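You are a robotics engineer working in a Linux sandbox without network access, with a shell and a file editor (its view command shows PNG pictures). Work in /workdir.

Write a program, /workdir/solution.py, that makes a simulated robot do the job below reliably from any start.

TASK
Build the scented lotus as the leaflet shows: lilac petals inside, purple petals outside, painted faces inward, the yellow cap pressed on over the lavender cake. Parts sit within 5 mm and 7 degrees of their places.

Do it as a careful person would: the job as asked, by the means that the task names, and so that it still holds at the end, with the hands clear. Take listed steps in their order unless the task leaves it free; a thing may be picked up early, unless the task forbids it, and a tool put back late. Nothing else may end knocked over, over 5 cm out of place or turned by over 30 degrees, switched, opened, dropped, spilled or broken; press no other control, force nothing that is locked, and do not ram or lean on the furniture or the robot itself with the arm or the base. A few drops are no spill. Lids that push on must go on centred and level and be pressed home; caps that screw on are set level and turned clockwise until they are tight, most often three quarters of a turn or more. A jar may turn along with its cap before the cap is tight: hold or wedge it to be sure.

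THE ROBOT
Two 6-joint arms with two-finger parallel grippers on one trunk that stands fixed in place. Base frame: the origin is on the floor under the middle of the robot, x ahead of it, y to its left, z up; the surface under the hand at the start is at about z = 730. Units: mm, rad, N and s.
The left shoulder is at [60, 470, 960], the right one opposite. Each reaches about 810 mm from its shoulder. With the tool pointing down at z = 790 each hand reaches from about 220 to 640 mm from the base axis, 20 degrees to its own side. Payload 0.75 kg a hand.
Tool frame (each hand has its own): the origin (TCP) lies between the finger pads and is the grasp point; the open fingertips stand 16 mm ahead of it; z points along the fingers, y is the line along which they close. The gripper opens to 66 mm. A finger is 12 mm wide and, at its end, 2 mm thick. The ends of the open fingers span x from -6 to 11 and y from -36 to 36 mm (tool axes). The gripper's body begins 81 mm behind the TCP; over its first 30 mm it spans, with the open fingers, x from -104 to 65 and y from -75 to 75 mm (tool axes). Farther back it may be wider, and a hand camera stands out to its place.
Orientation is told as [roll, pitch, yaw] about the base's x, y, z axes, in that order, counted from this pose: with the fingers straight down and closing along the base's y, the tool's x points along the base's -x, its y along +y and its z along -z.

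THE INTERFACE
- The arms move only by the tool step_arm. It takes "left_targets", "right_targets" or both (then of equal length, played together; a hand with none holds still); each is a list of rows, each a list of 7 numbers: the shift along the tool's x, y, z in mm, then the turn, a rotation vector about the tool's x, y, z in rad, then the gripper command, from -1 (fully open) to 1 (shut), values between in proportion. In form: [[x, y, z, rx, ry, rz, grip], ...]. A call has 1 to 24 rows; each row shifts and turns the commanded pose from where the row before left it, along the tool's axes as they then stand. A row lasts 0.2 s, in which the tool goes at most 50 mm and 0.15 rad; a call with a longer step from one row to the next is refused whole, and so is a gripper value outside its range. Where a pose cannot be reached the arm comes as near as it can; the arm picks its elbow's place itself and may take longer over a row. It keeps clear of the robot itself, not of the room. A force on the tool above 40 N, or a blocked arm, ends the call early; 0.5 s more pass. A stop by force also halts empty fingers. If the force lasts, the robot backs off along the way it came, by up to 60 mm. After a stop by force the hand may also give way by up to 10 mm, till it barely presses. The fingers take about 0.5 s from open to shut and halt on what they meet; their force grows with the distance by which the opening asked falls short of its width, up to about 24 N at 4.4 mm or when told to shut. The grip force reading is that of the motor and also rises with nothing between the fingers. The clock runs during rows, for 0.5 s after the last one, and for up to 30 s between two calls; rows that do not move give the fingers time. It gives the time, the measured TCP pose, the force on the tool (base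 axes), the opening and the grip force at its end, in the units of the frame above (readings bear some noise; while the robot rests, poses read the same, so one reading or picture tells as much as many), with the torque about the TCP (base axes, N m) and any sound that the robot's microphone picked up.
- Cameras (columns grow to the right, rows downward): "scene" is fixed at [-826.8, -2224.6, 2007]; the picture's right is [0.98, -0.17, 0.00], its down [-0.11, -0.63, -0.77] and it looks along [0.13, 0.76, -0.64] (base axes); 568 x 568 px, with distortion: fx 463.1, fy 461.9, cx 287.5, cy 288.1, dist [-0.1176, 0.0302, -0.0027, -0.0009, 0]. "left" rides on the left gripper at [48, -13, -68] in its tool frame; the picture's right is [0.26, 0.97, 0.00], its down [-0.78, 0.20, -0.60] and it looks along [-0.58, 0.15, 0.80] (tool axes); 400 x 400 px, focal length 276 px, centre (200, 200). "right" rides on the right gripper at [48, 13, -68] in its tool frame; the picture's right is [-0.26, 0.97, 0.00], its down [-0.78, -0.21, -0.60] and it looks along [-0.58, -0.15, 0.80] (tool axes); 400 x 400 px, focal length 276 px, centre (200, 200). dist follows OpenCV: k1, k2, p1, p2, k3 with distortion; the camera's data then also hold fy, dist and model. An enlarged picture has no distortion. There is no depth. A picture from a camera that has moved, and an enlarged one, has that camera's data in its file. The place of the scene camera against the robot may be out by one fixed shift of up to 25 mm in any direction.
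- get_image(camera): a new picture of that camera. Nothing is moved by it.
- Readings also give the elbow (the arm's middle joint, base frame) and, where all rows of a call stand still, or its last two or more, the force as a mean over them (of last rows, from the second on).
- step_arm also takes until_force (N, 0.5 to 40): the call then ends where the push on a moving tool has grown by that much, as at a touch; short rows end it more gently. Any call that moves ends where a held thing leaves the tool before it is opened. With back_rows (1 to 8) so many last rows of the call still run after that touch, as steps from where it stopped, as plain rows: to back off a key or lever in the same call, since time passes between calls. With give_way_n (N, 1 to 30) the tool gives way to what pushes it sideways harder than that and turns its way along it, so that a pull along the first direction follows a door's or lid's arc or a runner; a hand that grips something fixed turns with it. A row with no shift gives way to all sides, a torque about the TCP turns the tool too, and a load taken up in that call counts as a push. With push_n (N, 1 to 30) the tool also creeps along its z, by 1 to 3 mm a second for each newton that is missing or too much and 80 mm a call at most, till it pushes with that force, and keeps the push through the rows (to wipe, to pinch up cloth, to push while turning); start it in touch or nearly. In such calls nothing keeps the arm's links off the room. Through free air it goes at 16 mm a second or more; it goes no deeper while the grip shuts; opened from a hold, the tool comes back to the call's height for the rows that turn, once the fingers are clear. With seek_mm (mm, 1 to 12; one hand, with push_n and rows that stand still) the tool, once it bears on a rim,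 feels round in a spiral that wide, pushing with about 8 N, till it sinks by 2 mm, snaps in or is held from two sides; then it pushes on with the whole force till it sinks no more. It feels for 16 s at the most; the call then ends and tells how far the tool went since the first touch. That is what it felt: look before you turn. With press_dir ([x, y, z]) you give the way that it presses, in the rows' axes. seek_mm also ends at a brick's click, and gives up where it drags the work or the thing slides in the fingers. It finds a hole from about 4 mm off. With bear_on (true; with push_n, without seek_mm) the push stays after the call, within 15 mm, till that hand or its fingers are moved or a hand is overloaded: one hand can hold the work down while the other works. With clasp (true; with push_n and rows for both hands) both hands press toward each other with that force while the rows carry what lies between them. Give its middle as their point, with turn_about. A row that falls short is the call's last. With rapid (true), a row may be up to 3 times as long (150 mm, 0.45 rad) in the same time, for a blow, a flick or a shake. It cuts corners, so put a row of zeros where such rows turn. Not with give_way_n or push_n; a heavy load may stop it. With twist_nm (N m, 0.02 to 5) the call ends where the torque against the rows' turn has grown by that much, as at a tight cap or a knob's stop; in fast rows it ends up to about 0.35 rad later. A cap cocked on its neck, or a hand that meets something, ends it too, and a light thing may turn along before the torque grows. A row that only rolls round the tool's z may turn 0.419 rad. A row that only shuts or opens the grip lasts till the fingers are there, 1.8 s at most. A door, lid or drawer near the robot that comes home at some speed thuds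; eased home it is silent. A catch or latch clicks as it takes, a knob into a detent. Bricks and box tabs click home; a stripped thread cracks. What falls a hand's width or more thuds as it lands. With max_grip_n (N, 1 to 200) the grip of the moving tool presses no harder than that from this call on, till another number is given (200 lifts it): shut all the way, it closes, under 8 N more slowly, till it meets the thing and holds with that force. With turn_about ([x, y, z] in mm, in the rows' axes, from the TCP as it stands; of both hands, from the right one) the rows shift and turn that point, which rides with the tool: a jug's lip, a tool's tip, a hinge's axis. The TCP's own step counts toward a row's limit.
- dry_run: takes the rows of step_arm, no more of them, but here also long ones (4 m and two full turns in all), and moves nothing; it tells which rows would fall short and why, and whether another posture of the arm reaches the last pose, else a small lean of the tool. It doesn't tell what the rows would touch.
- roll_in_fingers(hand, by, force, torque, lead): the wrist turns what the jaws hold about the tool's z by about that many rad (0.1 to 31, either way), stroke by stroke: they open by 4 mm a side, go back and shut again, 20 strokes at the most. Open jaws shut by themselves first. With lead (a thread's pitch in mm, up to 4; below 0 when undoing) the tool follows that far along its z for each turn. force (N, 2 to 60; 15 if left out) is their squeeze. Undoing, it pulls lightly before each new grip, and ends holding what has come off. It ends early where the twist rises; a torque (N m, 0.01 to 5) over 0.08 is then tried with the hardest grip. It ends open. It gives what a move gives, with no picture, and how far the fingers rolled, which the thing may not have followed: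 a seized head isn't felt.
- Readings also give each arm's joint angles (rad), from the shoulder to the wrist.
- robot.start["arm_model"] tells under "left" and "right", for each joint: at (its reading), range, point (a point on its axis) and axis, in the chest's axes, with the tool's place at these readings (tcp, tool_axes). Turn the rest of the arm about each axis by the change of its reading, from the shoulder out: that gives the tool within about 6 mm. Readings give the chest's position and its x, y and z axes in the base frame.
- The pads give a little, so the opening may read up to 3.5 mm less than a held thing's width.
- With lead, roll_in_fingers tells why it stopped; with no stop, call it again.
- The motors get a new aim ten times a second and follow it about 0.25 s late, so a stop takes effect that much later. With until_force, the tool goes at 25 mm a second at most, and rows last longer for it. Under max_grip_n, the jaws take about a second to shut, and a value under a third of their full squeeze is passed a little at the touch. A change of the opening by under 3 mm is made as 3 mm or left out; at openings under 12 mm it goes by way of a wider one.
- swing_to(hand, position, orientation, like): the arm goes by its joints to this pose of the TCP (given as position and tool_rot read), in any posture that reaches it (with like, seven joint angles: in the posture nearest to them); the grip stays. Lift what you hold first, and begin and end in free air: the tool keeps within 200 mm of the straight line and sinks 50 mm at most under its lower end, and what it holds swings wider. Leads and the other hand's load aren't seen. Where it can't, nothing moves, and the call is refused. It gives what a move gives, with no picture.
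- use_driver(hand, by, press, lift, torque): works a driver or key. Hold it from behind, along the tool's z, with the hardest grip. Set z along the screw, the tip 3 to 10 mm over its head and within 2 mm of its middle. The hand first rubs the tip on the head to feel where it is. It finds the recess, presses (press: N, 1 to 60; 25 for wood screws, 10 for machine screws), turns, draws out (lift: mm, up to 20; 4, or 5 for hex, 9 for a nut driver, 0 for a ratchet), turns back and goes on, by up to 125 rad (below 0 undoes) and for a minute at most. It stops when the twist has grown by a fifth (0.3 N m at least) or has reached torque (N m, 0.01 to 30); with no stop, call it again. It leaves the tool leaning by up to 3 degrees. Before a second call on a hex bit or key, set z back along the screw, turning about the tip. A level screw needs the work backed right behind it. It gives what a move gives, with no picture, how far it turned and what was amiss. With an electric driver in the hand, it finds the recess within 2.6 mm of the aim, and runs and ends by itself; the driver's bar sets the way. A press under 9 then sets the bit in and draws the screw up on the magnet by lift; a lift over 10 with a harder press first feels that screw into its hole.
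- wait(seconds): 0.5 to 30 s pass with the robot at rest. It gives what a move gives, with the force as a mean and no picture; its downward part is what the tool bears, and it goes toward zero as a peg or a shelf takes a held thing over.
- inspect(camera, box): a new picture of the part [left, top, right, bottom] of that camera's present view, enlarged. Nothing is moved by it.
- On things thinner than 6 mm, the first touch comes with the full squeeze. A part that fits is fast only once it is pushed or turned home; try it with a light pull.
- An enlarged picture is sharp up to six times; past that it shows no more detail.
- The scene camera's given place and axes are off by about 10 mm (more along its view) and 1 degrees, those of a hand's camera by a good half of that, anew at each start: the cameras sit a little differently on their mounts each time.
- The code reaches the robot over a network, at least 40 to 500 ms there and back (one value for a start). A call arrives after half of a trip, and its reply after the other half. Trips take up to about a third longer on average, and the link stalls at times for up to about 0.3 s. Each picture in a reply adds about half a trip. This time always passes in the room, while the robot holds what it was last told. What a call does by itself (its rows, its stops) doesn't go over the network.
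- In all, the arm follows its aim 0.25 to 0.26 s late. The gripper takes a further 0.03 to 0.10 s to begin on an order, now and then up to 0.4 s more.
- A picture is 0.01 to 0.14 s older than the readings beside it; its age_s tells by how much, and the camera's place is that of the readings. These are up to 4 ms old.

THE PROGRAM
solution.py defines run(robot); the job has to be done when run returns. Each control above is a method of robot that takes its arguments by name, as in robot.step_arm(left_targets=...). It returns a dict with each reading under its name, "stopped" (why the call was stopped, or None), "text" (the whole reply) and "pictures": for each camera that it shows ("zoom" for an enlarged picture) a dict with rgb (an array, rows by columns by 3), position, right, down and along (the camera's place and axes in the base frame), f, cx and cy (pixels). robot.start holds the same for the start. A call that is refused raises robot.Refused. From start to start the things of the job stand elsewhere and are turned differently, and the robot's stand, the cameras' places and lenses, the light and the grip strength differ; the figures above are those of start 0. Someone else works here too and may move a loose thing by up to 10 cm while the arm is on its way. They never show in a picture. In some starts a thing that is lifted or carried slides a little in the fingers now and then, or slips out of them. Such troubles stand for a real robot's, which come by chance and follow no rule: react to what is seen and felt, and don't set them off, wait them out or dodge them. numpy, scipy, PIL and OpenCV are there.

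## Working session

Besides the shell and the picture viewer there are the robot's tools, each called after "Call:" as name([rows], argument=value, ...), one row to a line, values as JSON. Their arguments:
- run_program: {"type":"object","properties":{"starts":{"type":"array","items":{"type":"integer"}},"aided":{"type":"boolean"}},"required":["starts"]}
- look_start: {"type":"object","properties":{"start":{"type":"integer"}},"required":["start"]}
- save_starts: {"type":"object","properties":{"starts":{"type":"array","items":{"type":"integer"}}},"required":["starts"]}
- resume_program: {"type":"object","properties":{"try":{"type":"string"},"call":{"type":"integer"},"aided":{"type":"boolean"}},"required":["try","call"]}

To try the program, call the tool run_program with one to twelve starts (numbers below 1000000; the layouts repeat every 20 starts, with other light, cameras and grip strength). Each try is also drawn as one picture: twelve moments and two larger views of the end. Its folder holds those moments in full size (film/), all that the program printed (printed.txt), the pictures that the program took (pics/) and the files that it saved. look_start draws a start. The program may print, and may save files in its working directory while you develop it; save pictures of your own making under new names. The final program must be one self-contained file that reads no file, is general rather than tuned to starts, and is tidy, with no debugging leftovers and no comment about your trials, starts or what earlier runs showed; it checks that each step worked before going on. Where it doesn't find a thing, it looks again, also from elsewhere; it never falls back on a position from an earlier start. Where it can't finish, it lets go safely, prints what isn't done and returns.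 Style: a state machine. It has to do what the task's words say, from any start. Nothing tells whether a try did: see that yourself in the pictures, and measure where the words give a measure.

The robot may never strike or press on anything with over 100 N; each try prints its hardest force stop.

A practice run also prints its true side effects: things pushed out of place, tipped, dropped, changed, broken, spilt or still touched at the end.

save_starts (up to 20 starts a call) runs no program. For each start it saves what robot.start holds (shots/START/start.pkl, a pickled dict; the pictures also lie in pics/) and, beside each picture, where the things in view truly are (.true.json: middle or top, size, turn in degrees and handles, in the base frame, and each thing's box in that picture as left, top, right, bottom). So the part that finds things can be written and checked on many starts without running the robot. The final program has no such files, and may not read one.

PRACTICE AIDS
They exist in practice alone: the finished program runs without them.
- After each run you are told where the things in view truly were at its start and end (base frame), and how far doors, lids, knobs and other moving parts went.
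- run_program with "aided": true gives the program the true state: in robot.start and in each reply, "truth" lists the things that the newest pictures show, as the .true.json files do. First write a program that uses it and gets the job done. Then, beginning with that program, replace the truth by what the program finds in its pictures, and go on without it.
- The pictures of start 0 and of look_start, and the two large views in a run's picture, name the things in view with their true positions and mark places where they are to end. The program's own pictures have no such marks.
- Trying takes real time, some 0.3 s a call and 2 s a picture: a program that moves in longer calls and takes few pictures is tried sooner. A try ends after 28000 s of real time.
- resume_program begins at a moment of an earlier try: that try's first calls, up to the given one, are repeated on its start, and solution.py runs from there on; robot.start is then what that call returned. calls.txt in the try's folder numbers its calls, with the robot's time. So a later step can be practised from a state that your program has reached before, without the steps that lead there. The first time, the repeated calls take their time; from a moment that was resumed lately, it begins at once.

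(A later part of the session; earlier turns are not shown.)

```bash
cd /workdir && cat src/f_*.py src/g_*.py
```

```text
# -------------------------------------------------------- the robot's world

TABLE = 730.0
ORDER = [CUP, CAKE, CAP] + [LILAC] * 5 + [PURPLE] * 5


class Part:
    """A part of the kit. Once found it has a place (a standing petal also a holder) or, on the base, a seat.

    It is fitted when it has been seen to sit home in a seat that is meant for it."""

    def __init__(self, model):
        self.model, self.fitted = model, False
        self.place = self.holder = self.seat = None


class Cell:
    """The link to the robot, the calibration and what is known of the things."""

    def __init__(self, robot):
        self.robot, self.reading = robot, robot.start
        self.rig = Rig(TABLE + 9)
        self.base, self.base_lost = None, False
        self.parts = [Part(model) for model in ORDER]
        self.holders = []
        self.leaflet, self.wall = np.zeros((0, 3)), 620.0
        self.unseen = 165.0
        self.arms = {hand: Arm(self, hand) for hand in HANDS}

    def call(self, control, **arguments):
        try:
            self.reading = getattr(self.robot, control)(**arguments)
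        except self.robot.Refused as refusal:
            raise Setback(f"{control} was refused: {refusal}")
        return self.reading

    def lay_out(self, middle):
        """Places the leaflet behind, and the wall beside, the middle of the work."""
        self.leaflet = middle + np.array([[160 + 0.36 * z, y, z] for y in range(-300, 301, 20) for z in range(0, 261, 20)])
        self.wall = middle[1] + 590

    def pose(self, part):
        return part.place if part.seat is None else self.base @ part.seat

    def standing(self, ignore=()):
        """The model and pose of each part that is found and not in a hand."""
        return [(part.model, self.pose(part)) for part in self.parts if part not in ignore and self.pose(part) is not None]

    def built(self):
        return [part for part in self.parts if part.fitted]

    def riders(self):
        return [part for part in self.parts if part.seat is not None]

    def loose(self, model):
        return [part for part in self.parts if part.model is model and not part.fitted and self.pose(part) is not None]

    def missing(self):
        return [part for part in self.parts if self.pose(part) is None]

    def is_taken(self, seat, parts):
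        return any(np.linalg.norm((part.seat - seat)[:3, 3]) < 25 for part in parts if isinstance(part.model, Petal))

    def add_petal(self, model, pose):
        """Notes a petal seen standing in a holder, unless it is known already or none of its kind is missing."""
        distances = [np.linalg.norm((pose - holder)[:2, 3]) for holder in self.holders]
        index = int(np.argmin(distances)) if min(distances, default=99) < 30 else len(self.holders)
        part = next((part for part in self.missing() if part.model is model), None)
        if part is not None and index not in [other.holder for other in self.parts]:
            part.place, part.holder = pose, index
            self.holders[index:index + 1] = [level_pose(pose, self.rig.level)]

    def obstacles(self, ignore=()):
        """Points on everything known. Parts, sockets (by number) and the 'disc' can be left out."""
        groups = [self.leaflet] + [apply(pose, model.points) for model, pose in self.standing(ignore)]
        groups += [apply(pose, HOLDER.points) for pose in self.holders]
        if self.base is not None:
            pieces = [("disc", BASE.disc_points), *enumerate(BASE.socket_points)]
            groups += [apply(self.base, points) for name, points in pieces if name not in ignore]
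        return np.vstack(groups)

    def screen(self, ignore=(), extra=()):
        """A function that tells which points the parts (and extra bodies) hide from an eye."""
        bodies = [(model, inverse(pose)) for model, pose in [*self.standing(ignore), *extra]]

        def hidden(points, eye):
            covered = np.zeros(len(points), bool)
            for model, back in bodies:
                covered |= model.covers(apply(back, points), apply(back, eye))
            return covered
        return hidden


def calibrate_mount(arm, picture):
    """Finds the camera's true place on the hand from the fingers in its picture."""
    view, fingers = View(picture, MOUNT[arm.hand]), Fingers(arm.opening)
    edges = fingers.edges(None)
    _, _, normals, side = image_normals(view, edges)
    outward = 3 * normals * side[:, None]
    shifts = np.mgrid[-18:19, -12:13, -18:19:2].reshape(3, -1).T
    pixels = view.project(edges[None, ::2, :3] + shifts[:, None])
    shade = cv2.GaussianBlur(np.log(view.channels[..., 0] + 15), (0, 0), 1.0)
    score = np.clip(sample(shade, pixels + outward[::2]) - sample(shade, pixels - outward[::2]), -0.3, 0.5).mean(1)
    fit = Fit([view], fingers, shift(*shifts[score.argmax()]), [6] * 3 + [0.008] * 3, [1, 0.7, 0.5, 0.3, 0.2])
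    if fit.match < 0.6:
        return False
    mount = inverse(fit.pose) @ MOUNT[arm.hand]
    carry = np.block([[np.eye(3), skew(mount[:3, 3])], [np.zeros((3, 3)), np.eye(3)]])
    covariance = np.linalg.inv(fit.info + 1e-6 * np.eye(6)) + np.diag([0.15] * 3 + [0.002] * 3) ** 2
    arm.cell.rig.add_mount(arm.hand, mount, carry.T @ np.linalg.inv(covariance) @ carry)
    return True


def greenness(view):
    r, g, b = np.moveaxis(cv2.GaussianBlur(view.rgb, (0, 0), 1.2), 2, 0) + 4
    return np.clip((g / np.maximum(r, b) - 1.08) / 0.12, 0, 1)


def spot_base(views, level):
    """The middle of a green disc of the base's size, and how well it shows."""
    grid = np.mgrid[100:900:5, -500:500:5].transpose(1, 2, 0)
    points = np.dstack([grid, np.full(grid.shape[:2], level + BASE.FLOOR)])
    votes = sum(view.shows(points) * (2 * sample(greenness(view), view.project(points)) - 1) for view in views)
    radius = 5 * np.hypot(*np.mgrid[-25:26, -25:26])
    kernel = np.where(radius < BASE.RADIUS, 1.0, -0.5 * (radius < 125)) / (radius < BASE.RADIUS).sum()
    score = cv2.filter2D(np.clip(votes, -1, 1), -1, kernel, borderType=cv2.BORDER_CONSTANT)
    score -= cv2.filter2D(np.clip(votes, -1, 0), -1, np.minimum(kernel, 0), borderType=cv2.BORDER_CONSTANT) * 0.7
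    best = np.unravel_index(score.argmax(), score.shape)
    return np.r_[grid[best], level], score[best]


def base_outline(pose):
    return apply(pose, np.vstack([circle(BASE.RADIUS, z, (0, 0), (0, 0), count=12)[:, :3] for z in (0, 45)]))


def about_eye(view, pose, slide, swing):
    """Covariance of a thing's seeming pose when the camera's own place and aim are unsure."""
    carry = np.block([[np.eye(3), -skew(pose[:3, 3] - view.eye)], [np.zeros((3, 3)), np.eye(3)]])
    return carry @ np.diag([slide ** 2] * 3 + [swing ** 2] * 3) @ carry.T


def search_base(view, level, hidden=None):
    """The base's pose in one picture, with nothing known beforehand."""
    centre, score = spot_base([view], level)
    if score < 0.35:
        return None
    spread = about_eye(view, shift(*centre), 15, 0.05) + np.diag([0, 0, 0, 0, 0, 0.01])
    fits = [Fit([view], BASE, shift(*centre) @ turn(Z, rad(a)), spread, [7, 5, 4, 3, 2, 1.5, 1], hidden) for a in range(0, 72, 12)]
    return max(fits, key=lambda fit: fit.match)


def calibrate_on_base(arm, view):
    """Finds the base in the view, measures it on an enlarged picture and hands that to the calibration."""
    rig, fit = arm.cell.rig, None
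    if any(sighting[0] == arm.hand for sighting in rig.sightings):
        fit = Fit([view], BASE, rig.base(), about_eye(view, rig.base(), 10, 0.04), [6, 5, 4, 3, 2, 1.5, 1])
    if fit is None or fit.match < 0.55:
        fit = search_base(view, rig.level)
    if fit is None or fit.match < 0.5:
        return False
    pose = same_way(fit.pose, rig.base()) if rig.places else fit.pose
    close = arm.zoom(base_outline(pose))
    fit = Fit([close], BASE, pose, about_eye(close, pose, 10, 0.04), [1.5, 1, 0.7, 0.5, 0.35])
    log("calib", arm.hand, fit.match, fit.pose[:3, 3])
    if fit.match < 0.5:
        return False
    if not rig.places:
        rig.new_place(fit.pose)
    covariance = np.linalg.inv(fit.info + 1e-6 * np.eye(6)) + np.diag([0.2] * 3 + [0.0015] * 3) ** 2
    rig.add_sighting(arm.hand, arm.q, inverse(close.pose) @ fit.pose, covariance)
    return True


# ----------------------------------------------------------- finding parts

def ramp(value, low, high):
    return np.clip((value - low) / (high - low), 0, 1)


def board_tone(views, base):
    """The colour in which a camera shows the grey board round the base."""
    ring = apply(base, np.vstack([circle(r, 0, UP, UP, count=40)[:, :3] for r in (125, 140)]))
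    return np.median(np.vstack([sample(view.rgb, view.project(ring))[view.shows(ring)] for view in views]), 0)


def tints(view):
    """Per pixel: brightness of the weaker of green and blue, and red and blue against green."""
    r, g, b = np.moveaxis((cv2.GaussianBlur(view.rgb, (0, 0), 0.6) + 3) / (view.tone + 3).astype(np.float32), 2, 0)
    return np.minimum(g, b), np.log(r / g), np.log(b / g)


def colour_mask(view, model):
    """How much each pixel looks like the part, from 0 to 1. Both kinds of petal share one mask."""
    white, red, blue = tints(view)
    if model is CUP:
        neutral = ramp(-np.abs(red - 0.04), -0.22, -0.14) * ramp(-np.abs(blue + 0.08), -0.28, -0.18) * ramp(white, 0.3, 0.4) * view.free
        relief = cv2.morphologyEx(np.log(white), cv2.MORPH_GRADIENT, np.ones((3, 3))) * cv2.erode(neutral, np.ones((5, 5)))
        relief *= ramp(cv2.dilate(white, np.ones((5, 5))), 0.7, 0.95)
        return ramp(cv2.GaussianBlur(ramp(relief, 0.12, 0.3), (0, 0), view.f / 80), 0.06, 0.25) * neutral
    if model is CAP:
        return ramp(-blue, 0.7, 0.95) * ramp(red, -0.1, 0.05) * ramp(-red, -0.5, -0.35)
    if model is CAKE:
        return ramp(blue, 0.12, 0.28) * ramp(blue - red, 0.03, 0.13)
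    petal = ramp(blue, 0.0, 0.15) * ramp(red, 0.12, 0.25) * ramp(red - blue, -0.14, -0.04)
    return cv2.morphologyEx(petal, cv2.MORPH_CLOSE, np.ones((5, 5)))


def peaks(spots, scores, least, apart, most):
    """Indices of the best spots that lie well apart."""
    chosen, scores = [], scores.copy()
    while len(chosen) < most and scores.max(initial=least) > least:
        chosen.append(scores.argmax())
        scores[np.linalg.norm(spots - spots[chosen[-1]], axis=1) < apart] = least
    return chosen


def floor_grid(centre, half, step=3.0):
    xs, ys = (np.arange(-h, h + 1, step) for h in half)
    return centre + np.stack(np.broadcast_arrays(xs[:, None], ys, 0.0), 2)


def round_candidates(views, model, grid, heights=(15,)):
    """Points over the grid at which the pictures show a patch of the part's colour and size: (score, point), best first."""
    ring = np.array([direction(a)[:2] for a in np.arange(12) * np.pi / 6])
    middles = np.vstack([grid + height * Z for height in heights])
    total, seen = np.zeros(middles.shape[:2]), np.zeros(middles.shape[:2])
    for view in views:
        mask, score, shown = colour_mask(view, model), np.zeros(total.shape), view.shows(middles)
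        size = view.f / np.maximum(apply(inverse(view.pose), middles[shown])[:, None, 2:], 1) * ring
        inner, outer = (sample(mask, view.project(middles[shown])[:, None] + r * size) for r in (0.6 * model.radius, 1.2 * model.radius + 9))
        score[shown] = np.sort(inner - outer, 1)[:, 2:8].mean(1)
        total += 0.3 * score + 0.7 * cv2.dilate(score, np.ones((5, 5))) * shown
        seen += shown
    spots, scores = middles.reshape(-1, 3), (total / (seen + 0.6)).ravel()
    best = peaks(spots, scores, 0.25, 45, 4)
    near = [(np.linalg.norm(spots - spots[i], axis=1) < 25) & (scores > scores[i] - 0.04) for i in best]
    return [(scores[i], spots[plateau].mean(0)) for i, plateau in zip(best, near)]


def mask_share(views, masks, points):
    """For each row of points the share that falls on the masks, over all pictures that show them."""
    total, seen = np.zeros(len(points)), np.zeros(len(points))
    for view, mask in zip(views, masks):
        shown = view.shows(points)
        total += (sample(mask, view.project(points)) * shown).sum(1)
        seen += shown.sum(1)
    return total / (seen + 0.2 * points.shape[1])


def petal_candidates(views, grid):
    """Upright petals whose outline fits the patches of petal colour: (model, pose, score)."""
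    masks = [colour_mask(view, LILAC) for view in views]
    depths = [mask * ramp(tints(view)[1], 0.5, 0.7) for view, mask in zip(views, masks)]
    spots = grid.reshape(-1, 3) + Holder.SEAT[:3, 3]
    spine = np.linspace(35, 115, 6)[:, None] * Z
    spots = spots[mask_share(views, masks, spots[:, None] + spine) > 0.4]
    purple = mask_share(views, depths, spots[:, None] + spine) > 0.2
    yaws, found = rad(np.arange(0, 180, 20)), []
    for model, own in ((LILAC, spots[~purple]), (PURPLE, spots[purple])):
        heights = np.linspace(30, model.length - 12, 8)
        inside = np.array([[0, k * model.half_width(z), z] for z in heights for k in (-0.75, 0, 0.75)])
        outside = np.array([[0, k * (model.half_width(z) + 7), z] for z in heights for k in (-1, 1)] +
                           [[0, y, z] for y in (-8, 0, 8) for z in (2, model.length + 12)])
        inner, outer = (np.array([mask_share(views, masks, own[:, None] + apply(turn(Z, yaw), p)) for yaw in yaws])
                        for p in (inside, outside))
        scores = inner - 0.8 * outer
        found += [(model, shift(*own[i]) @ turn(Z, yaws[scores[:, i].argmax()]), scores[:, i].max())
                  for i in peaks(own, scores.max(0), 0.3, 35, 8)]
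    return found
```

```bash
cd /workdir && cat src/h_*.py src/i_*.py
```

```text
# ---------------------------------------------------------------- planning

LEAST_ROOM = 3.0


@dataclass(frozen=True)
class Handling:
    """How a kind of part is gripped and fitted. Heights count from the part's underside."""
    hold: float        # height of the finger pads on the part
    width: float       # its width there
    opening: float     # opening of the fingers on the way to it
    squeeze: float     # grip force
    travel: float      # how far it goes in after it meets its mouth
    push: float        # force that seats it


HANDLING = {
    CUP: Handling(21.5, 41.0, 60, 15, 10.6, 4),
    CAKE: Handling(26.0, 30.0, 48, 4, 20.0, 0),
    CAP: Handling(13.0, 47.0, 66, 20, 6.0, 28),
    LILAC: Handling(LILAC.length - 75, 4.0, 34, 200, 20.0, 8),
    PURPLE: Handling(PURPLE.length - 75, 4.0, 34, 200, 20.0, 8),
}
SEATS = {CUP: shift(0, 0, 24), CAKE: shift(0, 0, 30), CAP: shift(0, 0, 44)}


PETAL_SEATS = [socket @ shift(0, 0, -HANDLING[LILAC].travel) for socket in BASE.sockets]
WIDE_OPEN = 66.0


def proper_seats(model):
    return [SEATS[model]] if model in SEATS else PETAL_SEATS[model is PURPLE::2]


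@dataclass
class Grasp:
    """A way for an arm to hold a part, and the part's turn about its own axis when taken and when put."""
    arm: Arm
    grip: np.ndarray   # the tool's pose on the part
    width: float
    opening: float
    by_faces: bool = False
    take: float = 0.0
    put: float = 0.0
    cost: float = 0.0


@dataclass
class Goal:
    """Where a part is to go: a seat on the base, or with no base a place on the open board."""
    seat: np.ndarray
    base: np.ndarray = None

    @property
    def target(self):
        return self.seat if self.base is None else self.base @ self.seat


def grip_pose(height, yaw, lean):
    """The tool pointing down at a point on a part's axis, leaned about the line along which the fingers close."""
    return shift(0, 0, height) @ turn(Z, yaw) @ DOWN @ turn(Y, lean) @ shift(*-PAD)


def upright(pose):
    """The pose with its z axis set plumb, about a point 10 mm up the axis."""
    return about(apply(pose, 10 * Z), swing(pose[:3, 2], Z)) @ pose


def awkwardness(q):
    return 0.2 * abs(q[3]) + 0.05 * abs(q[5]) + 2 * max(0, 0.8 - q[2]) + 2 * max(0, 0.7 - q[4]) + \
        3 * np.maximum(0, 0.15 - np.minimum(q - JOINT_MIN, JOINT_MAX - q)).sum()


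def posture_cost(room, postures, ample=25.0, margin=0.0):
    """How awkward and how tight these joint angles are; infinite if any of them cannot be had."""
    if any(q is None or np.minimum(q - JOINT_MIN, JOINT_MAX - q).min() < margin for q in postures):
        return np.inf
    free = min(room(q) for q in postures)
    return np.inf if free < LEAST_ROOM else max(map(awkwardness, postures)) + 4 * max(0, 1 - free / ample) ** 2


def best_turn(arm, room, model, pose, grip, ample):
    """The cheapest turn of a part's frame (a petal has but one) at which the arm can come down on it: (cost, turn)."""
    options = [(np.inf, 0.0)]
    for angle in rad(np.arange(0, 360, 10)) if model in SEATS else [0.0]:
        tool = pose @ turn(Z, angle) @ grip
        low = arm.joints_for(tool) if tool[2, 2] < -0.5 and abs(tool[2, 1]) < 0.6 else None
        if low is not None:
            postures = [low, arm.joints_for(lifted(tool, 32)), arm.joints_for(tool @ shift(0, 0, -45))]
            cost = posture_cost(room, postures, ample, 0.04)
            options.append((cost + 1.5 * np.arccos(min(-tool[2, 2], 1)) ** 2 + 6 * tool[2, 1] ** 2, angle))
    return min(options)


def side_grips(model, seating):
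    """Grips across a part's width. Some can seat it; others serve to lay it down in a better way."""
    if model not in SEATS:
        leans = (50, 56, 62) if seating else (56, 70, 90, 110, 124)
        return [grip_pose(model.waist, yaw, rad(lean)) for yaw in (0, np.pi) for lean in (leans if seating else np.r_[leans, np.negative(leans)])]
    leans = (10, 20, 28, 36, 44, 52) if seating else (20, 36, 44, 52, 70, 90, 110, 120, 128, 136, 144)
    return [grip_pose(HANDLING[model].hold if seating else model.length / 2, 0, lean) for lean in rad(np.r_[0, leans, np.negative(leans)])]


def side_takes(cell, part, source, seating):
    """Ways to take a part across its width, best first."""
    model, takes = part.model, []
    width, widest = (HANDLING[model].width, HANDLING[model].opening) if model in SEATS else (2 * model.half_width(model.waist), WIDE_OPEN)
    for arm, opening in product(cell.arms.values(), (widest, width + 8)):
        room = arm.room([part], opening, alone=True)
        for grip in side_grips(model, seating):
            cost, angle = best_turn(arm, room, model, source, grip, 25)
            if cost < np.inf:
                takes.append(Grasp(arm, grip, width, opening, take=angle, cost=cost + 1.5 * (opening < widest)))
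    return sorted(takes, key=lambda g: g.cost)


def best_put(cell, part, takes, goal):
    """The best of these grasps for putting the part at the goal, or None."""
    best, nest = None, [part, "disc", *(other for other in cell.built() if other.model in SEATS)]
    for take in takes:
        if best and take.cost > best.cost:
            break
        room = take.arm.room([part] if goal.base is None else nest, take.width + 4, alone=True)
        cost, angle = best_turn(take.arm, room, part.model, goal.target, take.grip, 25 if goal.base is None else 8)
        if take.cost + cost < (best.cost if best else np.inf):
            best = replace(take, put=angle, cost=take.cost + cost)
    return best


def free_spots(cell, part):
    """Places on the board, between the holders, with the most room round them."""
    hull = cv2.convexHull(np.float32([pose[:2, 3] for pose in [cell.base, *cell.holders]]))
    spots = floor_grid(cell.base[:3, 3], (200, 400), 20.0).reshape(-1, 3)
    spots = spots[[cv2.pointPolygonTest(hull, tuple(spot[:2]), True) > -10 for spot in spots]]
    rooms = np.linalg.norm(spots[:, None, :2] - cell.obstacles([part])[:, :2], axis=2).min(1)
    return spots[peaks(spots, rooms, 45, 70, 6)]


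def resting_poses(cell, part):
    """Poses in which a part can be left on the open board: upright first, then lying."""
    model, spots = part.model, free_spots(cell, part)
    height, rolls = (model.radius, [0]) if model in SEATS else (model.HALF_THICK, [0, np.pi])
    lying = [shift(*spot + height * Z) @ turn(Z, rad(a)) @ turn(Y, np.pi / 2) @ turn(Z, roll) @ shift(*-model.middle)
             for spot in spots for a in range(0, 360, 45) for roll in rolls]
    points = cell.obstacles([part])
    lying = [pose for pose in lying if np.linalg.norm(apply(pose, model.points)[:, None] - points, axis=2).min() > 20]
    return [shift(*spot) for spot in spots if model in SEATS] + lying


def plan_across(cell, part, source, goals):
    """A grasp across the part that takes it to one of the goals, else to a place from which one does: (grasp, goal)."""
    def onward(pose):
        takes = side_takes(cell, part, pose, True)
        plans = [(best_put(cell, part, takes, goal), goal) for goal in goals]
        return min((plan for plan in plans if plan[0]), key=lambda plan: plan[0].cost, default=None)

    direct = onward(source)
    takes = [] if direct else side_takes(cell, part, source, False)
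    for rest in resting_poses(cell, part) if takes else ():
        grasp = best_put(cell, part, takes, Goal(rest))
        if grasp and onward(rest):
            return grasp, Goal(rest)
    return direct


def plan_by_faces(cell, part, goals):
    """The best way to draw a standing petal out by its faces and slide it into one of the goals: (grasp, goal)."""
    handling, plans = HANDLING[part.model], []
    source = cell.pose(part) if part.holder is None else upright(part.place)
    for arm in cell.arms.values():
        at_source, at_target = (arm.room([part], opening, alone=True) for opening in (handling.opening, 12))
        for yaw, lean in product(rad(np.array([90, -90])), rad(np.array([0, -6, -12, 5]))):
            grip = grip_pose(handling.hold, yaw, lean)
            q = arm.joints_near(source @ grip, apply(source, 10 * Z))
            tilt = np.inf if q is None else np.linalg.norm(gap(source @ grip, cell.rig.tool(arm.hand, q))[3:])
            for goal in goals if tilt < rad(8) else ():
                cost = posture_cost(at_source, [q]) + 10 * tilt + 3 * abs(lean + 0.1)
                cost += posture_cost(at_target, [arm.joints_for(goal.target @ shift(0, 0, z) @ grip) for z in (0, 30, 85)])
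                if cost < np.inf:
                    plans.append((Grasp(arm, grip, handling.width, handling.opening, True, cost=cost), goal))
    return min(plans, key=lambda plan: plan[0].cost, default=None)


def parking_goals(cell, part):
    """The empty outer sockets, either way round."""
    others = [other for other in cell.riders() if other is not part]
    return [Goal(seat @ turn(Z, way), cell.base) for seat in proper_seats(PURPLE) if not cell.is_taken(seat, others) for way in (0, np.pi)]


@dataclass
class Stroke:
    """A move of the base by an arm that holds one of the empty outer sockets: its legs are lists of base poses."""
    arm: Arm
    grip: np.ndarray
    legs: list
    cost: float


SOCKET_OPENING = 46.0
BASE_DRAG = 5.5


def base_legs(start, socket, centre, angle, axle):
    """Turns the base like a trailer, which asks little twist of the fingers: pull, swing about the axle, push back."""
    first = direction(heading(start[:, 0]) + rad(36) * socket)
    last = rotation(Z * angle) @ first
    ways = np.array([first, last])
    wanted = centre - axle * last - (start[:3, 3] - axle * first)
    pull, push = np.clip(np.linalg.solve(ways @ ways.T + 0.01 * np.eye(2), ways @ wanted), -75, 75)
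    pulled = shift(*pull * first) @ start
    swung = [about(pulled[:3, 3] - axle * first, Z * a) @ pulled for a in np.linspace(0, angle, 17)[1:]]

    def straight(pose, way):
        return [shift(*share * way) @ pose for share in np.linspace(0, 1, 7)[1:]]
    return [straight(start, pull * first), swung[:8], swung[8:], straight(swung[-1], push * last)]


def base_strokes(cell, sockets, centre, angle, axle):
    """Ways to turn the base by the angle, or by a part of it, and leave its middle at the centre; best first."""
    strokes = []
    for share in (1, 0.6, 0.35):
        for arm, socket in product(cell.arms.values(), sockets):
            sweeping = arm.room([*cell.riders(), "disc", *range(10)], SOCKET_OPENING, alone=True)
            gripping = arm.room([socket], SOCKET_OPENING, alone=True)
            legs = base_legs(cell.base, socket, centre, np.clip(angle, -rad(85), rad(85)) * share, axle)
            miss = np.linalg.norm(legs[-1][-1][:3, 3] - centre)
            for yaw, lean in product((0, np.pi), rad(np.array([-30, -20, -10, 0, 10, 20]))):
                grip = BASE.sockets[socket] @ shift(0, 0, -11) @ turn(Y, lean) @ grip_pose(0, yaw, 0)
                cost = posture_cost(gripping, [arm.joints_for(cell.base @ grip @ shift(0, 0, -z)) for z in (0, 25, 50)], margin=0.06)
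                if cost < np.inf:
                    tools = [pose @ grip for leg in legs for pose in leg[1::2]]
                    cost += posture_cost(sweeping, [arm.joints_for(tool) for tool in [*tools, tools[-1] @ shift(0, 0, -45)]], margin=0.06)
                if cost < np.inf:
                    strokes.append(Stroke(arm, grip, legs, cost + abs(lean) + miss / 10))
        if strokes:
            break
    return sorted(strokes, key=lambda s: s.cost)


# ------------------------------------------------------------------ seeing

def spread_about(pivot, pose, axes, sizes):
    """Covariance of a pose that may shift along, and turn about, the given axes through a pivot."""
    carry = np.block([[axes, -skew(pose[:3, 3] - pivot) @ axes], [np.zeros((3, 3)), axes]])
    return carry @ np.diag(np.square(sizes)) @ carry.T


def level_pose(pose, level):
    return shift(pose[0, 3], pose[1, 3], level) @ turn(Z, heading(pose[:, 0]))


def base_spread(view, pose, loose):
    return about_eye(view, pose, 2.5, 0.008) + np.diag([loose ** 2, loose ** 2, 0, 0, 0, (loose / 80) ** 2])


def same_way(pose, before):
    """Of the five poses in which the base looks the same, the one turned least from the one before."""
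    return pose @ turn(Z, rad(72) * round(wrap(heading(before[:, 0]) - heading(pose[:, 0])) / rad(72)))


def sight_base(arm, views, held=(), loose=5):
    """The base's pose as this camera sees it; the cell's record of it is brought up to date."""
    cell, hidden = arm.cell, arm.cell.screen(extra=held)
    fit = Fit(views[:1], BASE, cell.base, base_spread(views[0], cell.base, loose), [loose, 0.7 * loose, 4, 3, 2, 1.5, 1], hidden, 1.5)
    fit = Fit(views, BASE, fit.pose, base_spread(views[0], fit.pose, 2), [1, 0.7, 0.5, 0.35], hidden, 1.5)
    log("base", arm.hand, fit.match, fit.count, gap(cell.base, fit.pose) * [1, 1, 1, 57, 57, 57])
    cell.base_lost = fit.match < 0.5
    if cell.base_lost:
        raise Setback("the base is not where it was")
    cell.base = level_pose(fit.pose, cell.rig.level)
    return fit.pose


def evidence(fit):
    return fit.match ** 2 * fit.count


def sight_held(arm, views, model, held, hidden=None):
    """The pose of the held part in the tool frame, or None if it does not show."""
    tool, flat = arm.pose, isinstance(model, Petal)
    sizes = [3, 0.6, 2.5, 0.04, 0.05, 0.02] if flat else [2, 0.4, 2.5, 0.02, 0.05, 0.02]

    def attempt(across, along, twist):
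        guess = tool @ shift(across, 0, along) @ about(PAD, twist * Y) @ held
        spread = spread_about(apply(tool, PAD), guess, tool[:3, :3], sizes)
        fit = Fit(views[:1], model, guess, spread, [3, 2, 1.5, 1, 0.7], hidden, 4)
        return Fit(views, model, fit.pose, spread, [1, 0.7, 0.5, 0.3, 0.3], hidden, 4)

    best = attempt(0, 0, 0)
    move = gap(held, inverse(tool) @ best.pose)
    log("held", best.match, best.count, move * [1, 1, 1, 57, 57, 57])
    if best.match < 0.6 or np.linalg.norm(move[:3]) > 8 or np.linalg.norm(move[3:]) > 0.08:
        slips = product((0, -7, 7, -14, 14), (0, 12), (0, -0.12, 0.12, -0.25, 0.25, -0.4, 0.4)) if flat else \
            product((0, -5, 5), (0, 6), (0, -0.2, 0.2, -0.4, 0.4, -0.65, 0.65))
        best = max((attempt(*slip) for slip in slips), key=evidence)
        log("held again", best.match, best.count, gap(held, inverse(tool) @ best.pose) * [1, 1, 1, 57, 57, 57])
    return inverse(tool) @ best.pose if best.match > 0.4 else None


def squared(model, pose):
    """A round part's pose, made plumb or level where it nearly is."""
    axis = pose[:3, 2]
    ideal = max((Z, -Z, unit(axis * [1, 1, 0])), key=lambda way: way @ axis)
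    return about(apply(pose, model.middle), swing(axis, ideal)) @ pose if ideal @ axis > np.cos(rad(8)) else pose


def overlap(view, mask, model, pose):
    """How well a round part's outline and the patch of its colour agree, from 0 to 1."""
    body = np.zeros(mask.shape, np.float32)
    cv2.fillConvexPoly(body, cv2.convexHull(view.project(apply(pose, model.skin[..., :3].reshape(-1, 3))).round().astype(np.int32)), 1)
    return (body * mask * view.free).sum() / ((np.maximum(body, mask) * view.free).sum() + 1)


def sight_posture(cell, views, part, middle):
    """The fit of a round part that stands or lies in any way near a point."""
    model, hidden, fits = part.model, cell.screen([part]), []
    masks = [colour_mask(view, model) for view in views]
    rings = ((90, 1), (65, 6), (33, 9), (0, 12), (-40, 8), (-89, 1))
    for axis in (direction(2 * np.pi * k / count, rad(elevation)) for elevation, count in rings for k in range(count)):
        guess = frame(rotation(swing(Z, axis)), middle - axis * model.length / 2)
        fit = Fit(views, model, guess, spread_about(middle, guess, np.eye(3), [6] * 3 + [0.15] * 3), [4, 3, 2, 1.5, 1, 0.7], hidden, 4)
        fit.shape = np.mean([overlap(view, mask, model, fit.pose) for view, mask in zip(views, masks)])
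        fits.append(fit)
    fits.sort(key=lambda fit: -fit.match - fit.shape * (model is not CUP))
    log("posture", *[(f.match, f.shape, f.count, f.pose[:3, 2]) for f in fits[:6]])
    return fits[0]


def sight_loose(cell, views, part):
    """The fit of a loose round part near its known pose."""
    middle, tilt = apply(part.place, part.model.middle), 0.015 if part.place[2, 2] > 0.999 else 0.05
    spread = spread_about(middle, part.place, np.eye(3), [5, 5, 2.5, tilt, tilt, tilt])
    fit = Fit(views[:1], part.model, part.place, spread, [3, 2.5, 2, 1.5, 1, 0.7], cell.screen([part]), 3)
    return Fit(views, part.model, fit.pose, spread, [1, 0.7, 0.5], cell.screen([part]), 3)


def sight_stand(cell, views, part):
    """The best fit of a petal together with its holder, and the petal's seat in it."""
    holder, hidden = cell.holders[part.holder], cell.screen([part])
    back = turn(Z, np.pi * (holder[:3, 0] @ part.place[:3, 0] < 0))
    options = [(Fit(views, stand, holder @ back @ shift(x, y, 0), [6, 6, 2, 0.012, 0.012, 0.08], [3, 2, 1.5, 1], hidden, 3), stand.seat)
               for stand in (Stand(part.model, lean) for lean in (-0.1, -0.05, 0, 0.05, 0.1))
               for x, y in product((0, -7, 7, -14, 14), (0, -9, 9))]
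    return max(options, key=lambda option: evidence(option[0]))


def sight_seated(cell, views, part, base):
    """The best fit of a part at or above its seat, and its pose against the seat."""
    seat, hidden, fits = base @ part.seat, cell.screen([part], [(BASE, base)]), []
    for rise in np.arange(0, HANDLING[part.model].travel + 2, 4.0):
        guess = seat @ shift(0, 0, rise)
        spread = spread_about(apply(guess, 10 * Z), guess, seat[:3, :3], [0.7, 0.7, 3, 0.05, 0.05, 0.03])
        fit = Fit(views[:1], part.model, guess, spread, [3, 2, 1.5, 1], hidden, 3)
        fits.append(Fit(views, part.model, fit.pose, spread, [1, 0.7, 0.5], hidden, 3))
    best = max(fits, key=lambda fit: fit.match)
    log("seated", part.model.name, best.match, best.count, gap(np.eye(4), inverse(seat) @ best.pose) * [1, 1, 1, 57, 57, 57])
    return best, inverse(seat) @ best.pose


def is_home(model, error):
    """Whether a part that stands so against its seat sits home."""
    return np.hypot(*error[:2, 3]) < 3.5 and error[2, 3] < (2 if model is CAP else 3.2) and error[2, 2] > np.cos(rad(5))


def petal_agreement(cell, view, base):
    """How well the petals built in would cover petal colour in the picture if the base stood so, in coarse steps."""
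    points = [apply(base @ part.seat, part.model.points) for part in cell.riders() if part.model not in SEATS]
    return round(6 * mask_share([view], [colour_mask(view, LILAC)], np.vstack(points)[None])[0]) if points else 0


def showing(views, model, pose):
    return [view for view in views if view.shows(apply(pose, model.points)).mean() > 0.6]


def find_petals(cell, views, grid):
    """Models and poses of the petals that stand in holders, the surest first."""
    found = []
    for model, pose, score in petal_candidates(views, grid):
        seen = showing(views, model, pose)
        fit = Fit(seen, model, pose, [8, 8, 2, 0.06, 0.06, 0.3], [5, 4, 3, 2, 1.5, 1], contrast=3)
        if fit.match > 0.48 and np.linalg.norm((fit.pose - cell.base)[:2, 3]) > BASE.RADIUS + 20:
            painted = sum(mask_share([view], [colour_mask(view, model)], apply(fit.pose, model.points)[None])[0] *
                          unit(fit.pose[:3, 3] - view.eye) for view in seen)
            found.append((score + 2 * fit.match, model, fit.pose @ turn(Z, np.pi * (painted @ fit.pose[:3, 0] < 0))))
    found.sort(key=lambda f: -f[0])
    chosen = []
    for _, model, pose in found:
        if all(np.linalg.norm((pose - other)[:2, 3]) > 30 for _, other in chosen):
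            chosen.append((model, pose))
    return chosen
```

```bash
cd /workdir && sed -n 1,330p src/j_*.py
```

```text
# ----------------------------------------------------------- state machine

PETAL_HEIGHT = 165.0
STATIONS = [  # target against the base (x, y to the arm's side), and azimuth, elevation and distance of the camera
    [(-70, 270, 185, 70, 420), (-150, 220, 165, 62, 340), (-40, 300, 145, 55, 420), (10, 280, 225, 52, 400)],
    [(-150, 80, 140, 75, 380), (-130, 260, 205, 60, 330), (-100, 470, 190, 75, 400), (80, 450, 160, 55, 400),
     (0, 300, 170, 45, 350), (90, 180, 130, 60, 400)],
]


class Job:
    """Each state is a method that does one thing, checks it and returns the next state."""

    def __init__(self, robot):
        self.cell = Cell(robot)
        self.visits = Counter()
        self.arm = self.part = self.grasp = self.goal = self.held = self.origin = None
        self.home, self.turned, self.turn_left, self.axle = None, 0.0, 0.0, 55.0
        self.sequences = {}
        self.shots, self.decoys = [], []
        self.last_seen = self.trouble = None
        self.reviewed = False

    def run(self):
        state = self.calibrate
        while state:
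            if self.count(state, 1) > 16:
                state = self.stop if self.trouble else self.give_up
            log("STATE", state.__name__)
            try:
                state = state()
            except Setback as setback:
                print("Setback:", str(setback)[:110], log("SETBACK", setback))
                state = self.recover

    def count(self, state, more=0):
        """How often a state has been entered with this many parts built in."""
        key = state.__name__, len(self.cell.built()), self.trouble
        self.visits[key] += more
        return self.visits[key]

    @property
    def handling(self):
        return HANDLING[self.part.model]

    @property
    def is_round(self):
        return self.part.model in SEATS

    def rest(self, arm):
        q = arm.joints_for(shift(270, -SIDE[arm.hand] * 330, 1090 + 60 * (arm.load is not None)) @ DOWN)
        if np.abs(q - arm.q).max() > 0.05:
            self.arm, acting = arm, self.arm
            arm.go(q)
            self.arm = acting

    def engage(self, arm, opening=WIDE_OPEN):
        """Makes an empty arm the acting one, with the other out of its way."""
        self.rest(arm.other)
        self.arm = arm
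        arm.anchor()
        if abs(arm.opening - opening) > 3:
            arm.set_opening(opening)
        return arm

    def free_arms(self, point):
        arms = [arm for arm in self.cell.arms.values() if arm.load is None]
        return sorted(arms, key=lambda arm: np.linalg.norm(SHOULDER[arm.hand] - point))

    # ----- what comes next

    def choose(self):
        cell = self.cell
        if cell.base is None:
            return self.calibrate
        if cell.base_lost:
            return self.find_base
        if self.held is not None:
            return self.carry
        if self.trouble:
            return self.stop
        model = next((part.model for part in cell.parts if not part.fitted), None)
        if model is None:
            return self.stop if self.reviewed else self.review
        for self.part in cell.loose(model):
            if self.part.seat is not None and any(np.allclose(self.part.seat, seat) for seat in proper_seats(model)):
                return self.check
        if self.last_seen is not None:
            return self.look_near
        if cell.missing() and self.count(self.survey) < (2 if cell.loose(model) else 4):
            return self.survey
        if not cell.loose(model):
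            return self.give_up
        cell.unseen, self.reviewed = 0.0, False
        self.part = min(cell.loose(model), key=lambda part: (part.holder is not None, np.linalg.norm(cell.pose(part)[:2, 3])))
        if self.is_round:
            self.goal = Goal(SEATS[model], cell.base)
            return self.examine
        seat, turn_wanted = next(step for step in self.sequence(model) if not cell.is_taken(step[0], cell.built()))
        self.goal, self.turn_left = Goal(seat, cell.base), turn_wanted - self.base_turn()
        return self.turn_base if abs(self.turn_left) > rad(12) and self.part.holder is not None else self.plan

    def sequence(self, model):
        """The seats for one kind of petal, each with the turn of the base that brings it to hand."""
        if model not in self.sequences:
            middle = np.mean([self.cell.pose(part)[:3, 3] for part in self.cell.loose(model)], 0)
            towards = heading(min(SHOULDER.values(), key=lambda s: np.linalg.norm(s - middle)) - self.home[:3, 3])
            handy = min(range(model is PURPLE, 10, 2), key=lambda k: abs(wrap(heading(self.home[:, 0]) + rad(36) * k - towards)))
            self.sequences[model] = [(PETAL_SEATS[(handy + 2 * step) % 10], -rad(72) * step) for step in range(5)][::1 if model is LILAC else -1]
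        return self.sequences[model]

    def base_turn(self):
        """How far the base stands turned from its first pose, whole turns included."""
        self.turned += wrap(heading(self.cell.base[:, 0]) - heading(self.home[:, 0]) - self.turned)
        return self.turned

    def plan(self):
        cell, part = self.cell, self.part
        if self.is_round:
            plan = plan_across(cell, part, part.place, [self.goal])
        elif part.holder is None and part.seat is None:
            plan = plan_across(cell, part, part.place, parking_goals(cell, part))
        else:
            plan = plan_by_faces(cell, part, [self.goal]) or plan_by_faces(cell, part, parking_goals(cell, part) * (part.seat is None))
        if not plan:
            return self.make_room
        self.grasp, self.goal = plan
        log("grasp", self.grasp.arm.hand, self.grasp.grip[:3, 2], self.grasp.take * 57.3, self.grasp.put * 57.3, self.grasp.cost, self.grasp.opening, self.goal.target[:3, 3])
        return self.approach

    def make_room(self):
        """Parks in an outer socket the petal that stands nearest to a part that no arm can get at."""
        cell, spot = self.cell, apply(self.cell.pose(self.part), self.part.model.middle)
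        near = [(np.linalg.norm((part.place[:3, 3] - spot)[:2]), part) for part in cell.parts if part.holder is not None and part is not self.part]
        distance, petal = min(near, key=lambda entry: entry[0], default=(np.inf, None))
        plan = distance < 140 and plan_by_faces(cell, petal, parking_goals(cell, petal)[::2])
        if not plan:
            raise Setback(f"no arm can get at the {self.part.model.name}")
        self.part, (self.grasp, self.goal) = petal, plan
        return self.approach

    # ----- getting to know the scene

    def shoot(self, arm):
        self.shots.append((arm, arm.q, arm.opening, self.cell.robot.get_image(camera=arm.hand)["pictures"][arm.hand]))
        return self.views()[-1]

    def views(self):
        return [arm.view(picture, q, opening) for arm, q, opening, picture in self.shots]

    def calibrate(self):
        cell = self.cell
        for arm in cell.arms.values():
            self.arm = arm
            arm.anchor()
            if self.count(self.calibrate) > 1:
                arm.face(np.array([450, -SIDE[arm.hand] * 60 * self.count(self.calibrate), TABLE]), [(np.pi, rad(70), d) for d in (420, 360)])
            self.shoot(arm)
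            calibrate_mount(arm, self.shots[-1][3])
        centre, score = spot_base(self.views(), cell.rig.level)
        if score < 0.2:
            raise Setback("the base is not in view")
        self.shots = []
        cell.lay_out(centre)
        for arm in cell.arms.values():
            self.arm, towards, sightings = arm, heading(SHOULDER[arm.hand] - centre), 0
            for aside, elevation, distance in ((0, 68, 300), (45, 55, 340), (-40, 60, 320), (20, 50, 300), (-20, 75, 340)):
                sides = [(towards + rad(aside * f), rad(elevation - e), distance + 4 * e) for f in (1, 0.7, 0.4) for e in (0, 8, 14)]
                if sightings < 3 and arm.face(centre + 25 * Z, sides) is not None:
                    self.shoot(arm)
                    if arm.hand not in cell.rig.mounts:
                        calibrate_mount(arm, self.shots[-1][3])
                    if calibrate_on_base(arm, self.views()[-1]):
                        centre, sightings = cell.rig.base()[:3, 3], sightings + 1
            self.rest(arm)
            if sightings < 2:
                raise Setback(f"the {arm.hand} camera does not make out the base")
        cell.base = self.home = cell.rig.base()
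        for arm in cell.arms.values():
            arm.tone = board_tone([view for view, shot in zip(self.views(), self.shots) if shot[0] is arm], cell.base)
        cell.lay_out(cell.base[:3, 3])
        return self.survey

    def survey(self):
        """Looks over both halves of the board, from other sides each time."""
        cell, tries = self.cell, self.count(self.survey) - 1
        cell.unseen = PETAL_HEIGHT if len(cell.holders) < 10 else 0.0
        for arm in cell.arms.values():
            side = -SIDE[self.engage(arm).hand]
            for x, y, azimuth, elevation, distance in STATIONS[tries % 2]:
                sides = [(side * rad(azimuth + 20 * (tries // 2)), rad(elevation - e), distance - d) for e in (0, 6, 12) for d in (0, 40, 80)]
                if arm.face(self.home[:3, 3] + [x, side * y, 35], sides) is not None:
                    self.shoot(arm)
        self.take_stock(floor_grid(self.home[:3, 3] - 70 * X, (260, 620)), (15,), 0.3)
        return self.choose

    def look_near(self):
        """Looks for a part round the place where it was last."""
        cell, spot, self.last_seen = self.cell, self.last_seen * [1, 1, 0] + self.cell.rig.level * Z, None
        arm, ways = self.engage(self.free_arms(spot)[0]), []
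        sides = arm.vantages(spot[None] + 20 * Z, cell.screen(), (72, 60, 50), (380, 320))
        for _ in range(3):
            way = arm.face(spot + 20 * Z, [s for s in sides if all(direction(*s[:2]) @ w < np.cos(rad(28)) for w in ways)])
            if way is not None:
                ways.append(way)
                self.shoot(arm)
        grid = floor_grid(spot, (200, 200))
        self.take_stock(grid[grid[:, 0, 0] < self.home[0, 3] + 190], (8, 22, 42), 0.45)
        return self.choose

    def take_stock(self, grid, heights, least):
        """Gives a place to each missing part that the pictures taken show."""
        cell, views = self.cell, self.views()
        for part in cell.missing() if views and grid.size else ():
            if part.model in SEATS:
                found = [(score - 0.25 * sum(np.linalg.norm(point - decoy) < 30 for decoy in self.decoys), point)
                         for score, point in round_candidates(views, part.model, grid, heights)]
                score, point = max(found, key=lambda f: f[0], default=(0, None))
                log("found", part.model.name, *found)
                if score > least:
                    part.place = shift(*point - part.model.middle)
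        if views and grid.size and any(part.model not in SEATS for part in cell.missing()):
            for model, pose in find_petals(cell, views, grid):
                cell.add_petal(model, pose)
        log("parts", *[(p.model.name[:3], p.place[:3, 3].round(), round(heading(p.place[:, 0]) * 57)) for p in cell.parts if p.place is not None])
        if all(part.model in SEATS for part in cell.missing()) or cell.built():
            self.shots = []

    def lose(self, part, where):
        part.place = part.holder = part.seat = None
        self.last_seen, self.shots = where, []

    def find_base(self):
        """Looks for the base afresh; of the five ways in which it fits, the petals built in tell the right one."""
        cell = self.cell
        arms = self.free_arms(cell.base[:3, 3])
        tries, acting = self.count(self.find_base) - 1, self.arm
        arm = self.engage(arms[tries % len(arms)])
        middle = cell.base[:3, 3] + 30 * Z
        sides = arm.vantages(middle[None], lambda points, eye: np.zeros(1), (72, 60, 50), (400, 340))
        if arm.face(middle, sides[tries // 2 % 5:]) is not None:
            view = arm.look()
            fit = search_base(view, cell.rig.level)
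            if fit is not None:
                cell.base = level_pose(max((same_way(fit.pose, cell.base) @ turn(Z, rad(72) * k) for k in range(5)),
                                           key=lambda pose: petal_agreement(cell, view, pose)), cell.rig.level)
                sight_base(arm, [view], loose=8)
        if self.held is not None:
            self.rest(arm)
            self.arm = acting
        return self.choose

    def examine(self):
        """Looks closely at a round part from two sides to learn how it stands or lies."""
        cell, part, model = self.cell, self.part, self.part.model
        middle, ways, wide, close = apply(cell.pose(part), model.middle), [], [], []
        arm, ball = self.engage(self.free_arms(middle)[0]), 1.3 * model.radius * np.vstack([np.eye(3), -np.eye(3)[:2]])
        for _ in range(2):
            sides = arm.vantages(middle + ball, cell.screen([part]), (62, 48, 76, 36), (200, 260, 330, 400))
            way = arm.face(middle, [s for s in sides if all(direction(*s[:2]) @ w < np.cos(rad(35)) for w in ways)])
            if way is None:
                break
            ways.append(way)
            wide.append(arm.look())
            heights = (middle[2] - cell.rig.level,) if len(wide) == 1 else range(3, 64, 6)
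            found = round_candidates(wide, model, floor_grid(middle * [1, 1, 0] + cell.rig.level * Z, (45, 45)), heights)
            if not found:
                break
            middle = found[0][1]
            close.append(arm.zoom(middle + 1.5 * ball))
        fit = close and sight_posture(cell, close, part, middle)
        if not fit or fit.match < 0.45:
            self.decoys.append(middle)
            self.lose(part, middle)
            raise Setback(f"the {model.name} is not where it was")
        part.place, part.seat = squared(model, fit.pose), None
        if model is CAKE and part.place[:3, 2] @ (unit(middle - cell.base[:3, 3]) + 5 * Z) < 0:
            part.place = part.place @ about(model.middle, np.pi * Y)
        log("examined", apply(part.place, model.middle), part.place[:3, 2], middle)
        if is_home(model, inverse(self.goal.target) @ fit.pose) and self.count(self.examine) % 2 == 0:
            part.place, part.seat = None, self.goal.seat
            return self.check
        return self.plan

    # ----- turning the base

    def turn_base(self):
        cell = self.cell
        handles = [k for k in range(1, 10, 2) if not cell.is_taken(PETAL_SEATS[k], cell.riders())]
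        strokes = base_strokes(cell, handles, self.home[:3, 3], self.turn_left, self.axle)
        if not strokes:
            return self.plan
        stroke, arm = strokes[0], self.engage(strokes[0].arm, SOCKET_OPENING)
        log("stroke", arm.hand, stroke.grip[:3, 2], stroke.grip[:3, 0], stroke.cost)
        arm.go(arm.joints_for(cell.base @ stroke.grip @ shift(0, 0, -40)))
        planned = cell.base
        seen = sight_base(arm, [arm.look()])
        arm.slide(seen @ stroke.grip, 8)
        arm.settle(seen @ stroke.grip, PAD, (1.5, 2.5, 2.5))
        cell.base_lost = True
        arm.shut(200)
        width = arm.opening
        if abs(width - 2 * BASE.HALF_SOCKET[1]) > 3:
            raise Setback("the socket is not between the fingers")
        grip, correction = inverse(seen) @ arm.pose, seen @ inverse(planned)
        for leg in stroke.legs:
            way = (leg[-1] @ grip)[:3, 3] - (leg[-2] @ grip)[:3, 3]
            drag = BASE_DRAG * unit(way) * min(1, np.linalg.norm(way)) * (leg is stroke.legs[0] or leg is stroke.legs[-1])
            path = [arm.joints_near(correction @ pose @ grip, apply(pose @ grip, PAD)) for pose in leg]
            if any(q is None for q in path):
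                break
            arm.follow(path, force=drag, point=PAD)
            cell.base = level_pose(arm.pose @ inverse(grip), cell.rig.level)
            log("leg", arm.opening, gap(correction @ leg[-1] @ grip, arm.pose) * [1, 1, 1, 57, 57, 57], cell.reading[arm.hand + "_wrist_force"], cell.reading[arm.hand + "_torque"])
            if abs(arm.opening - width) > 1.8:
                self.axle = min(self.axle + 10, 75)
                break
        arm.relax()
        arm.set_opening(SOCKET_OPENING)
        arm.slide(arm.pose @ shift(0, 0, -40), pivot=PAD)
        sight_base(arm, [arm.look()], loose=10)
        log("base now", gap(self.home, cell.base) * [1, 1, 1, 57.3, 57.3, 57.3])
        return self.choose

    # ----- taking a part

    def take_poses(self):
        """The tool's pose just clear of the part and its pose on the part."""
```

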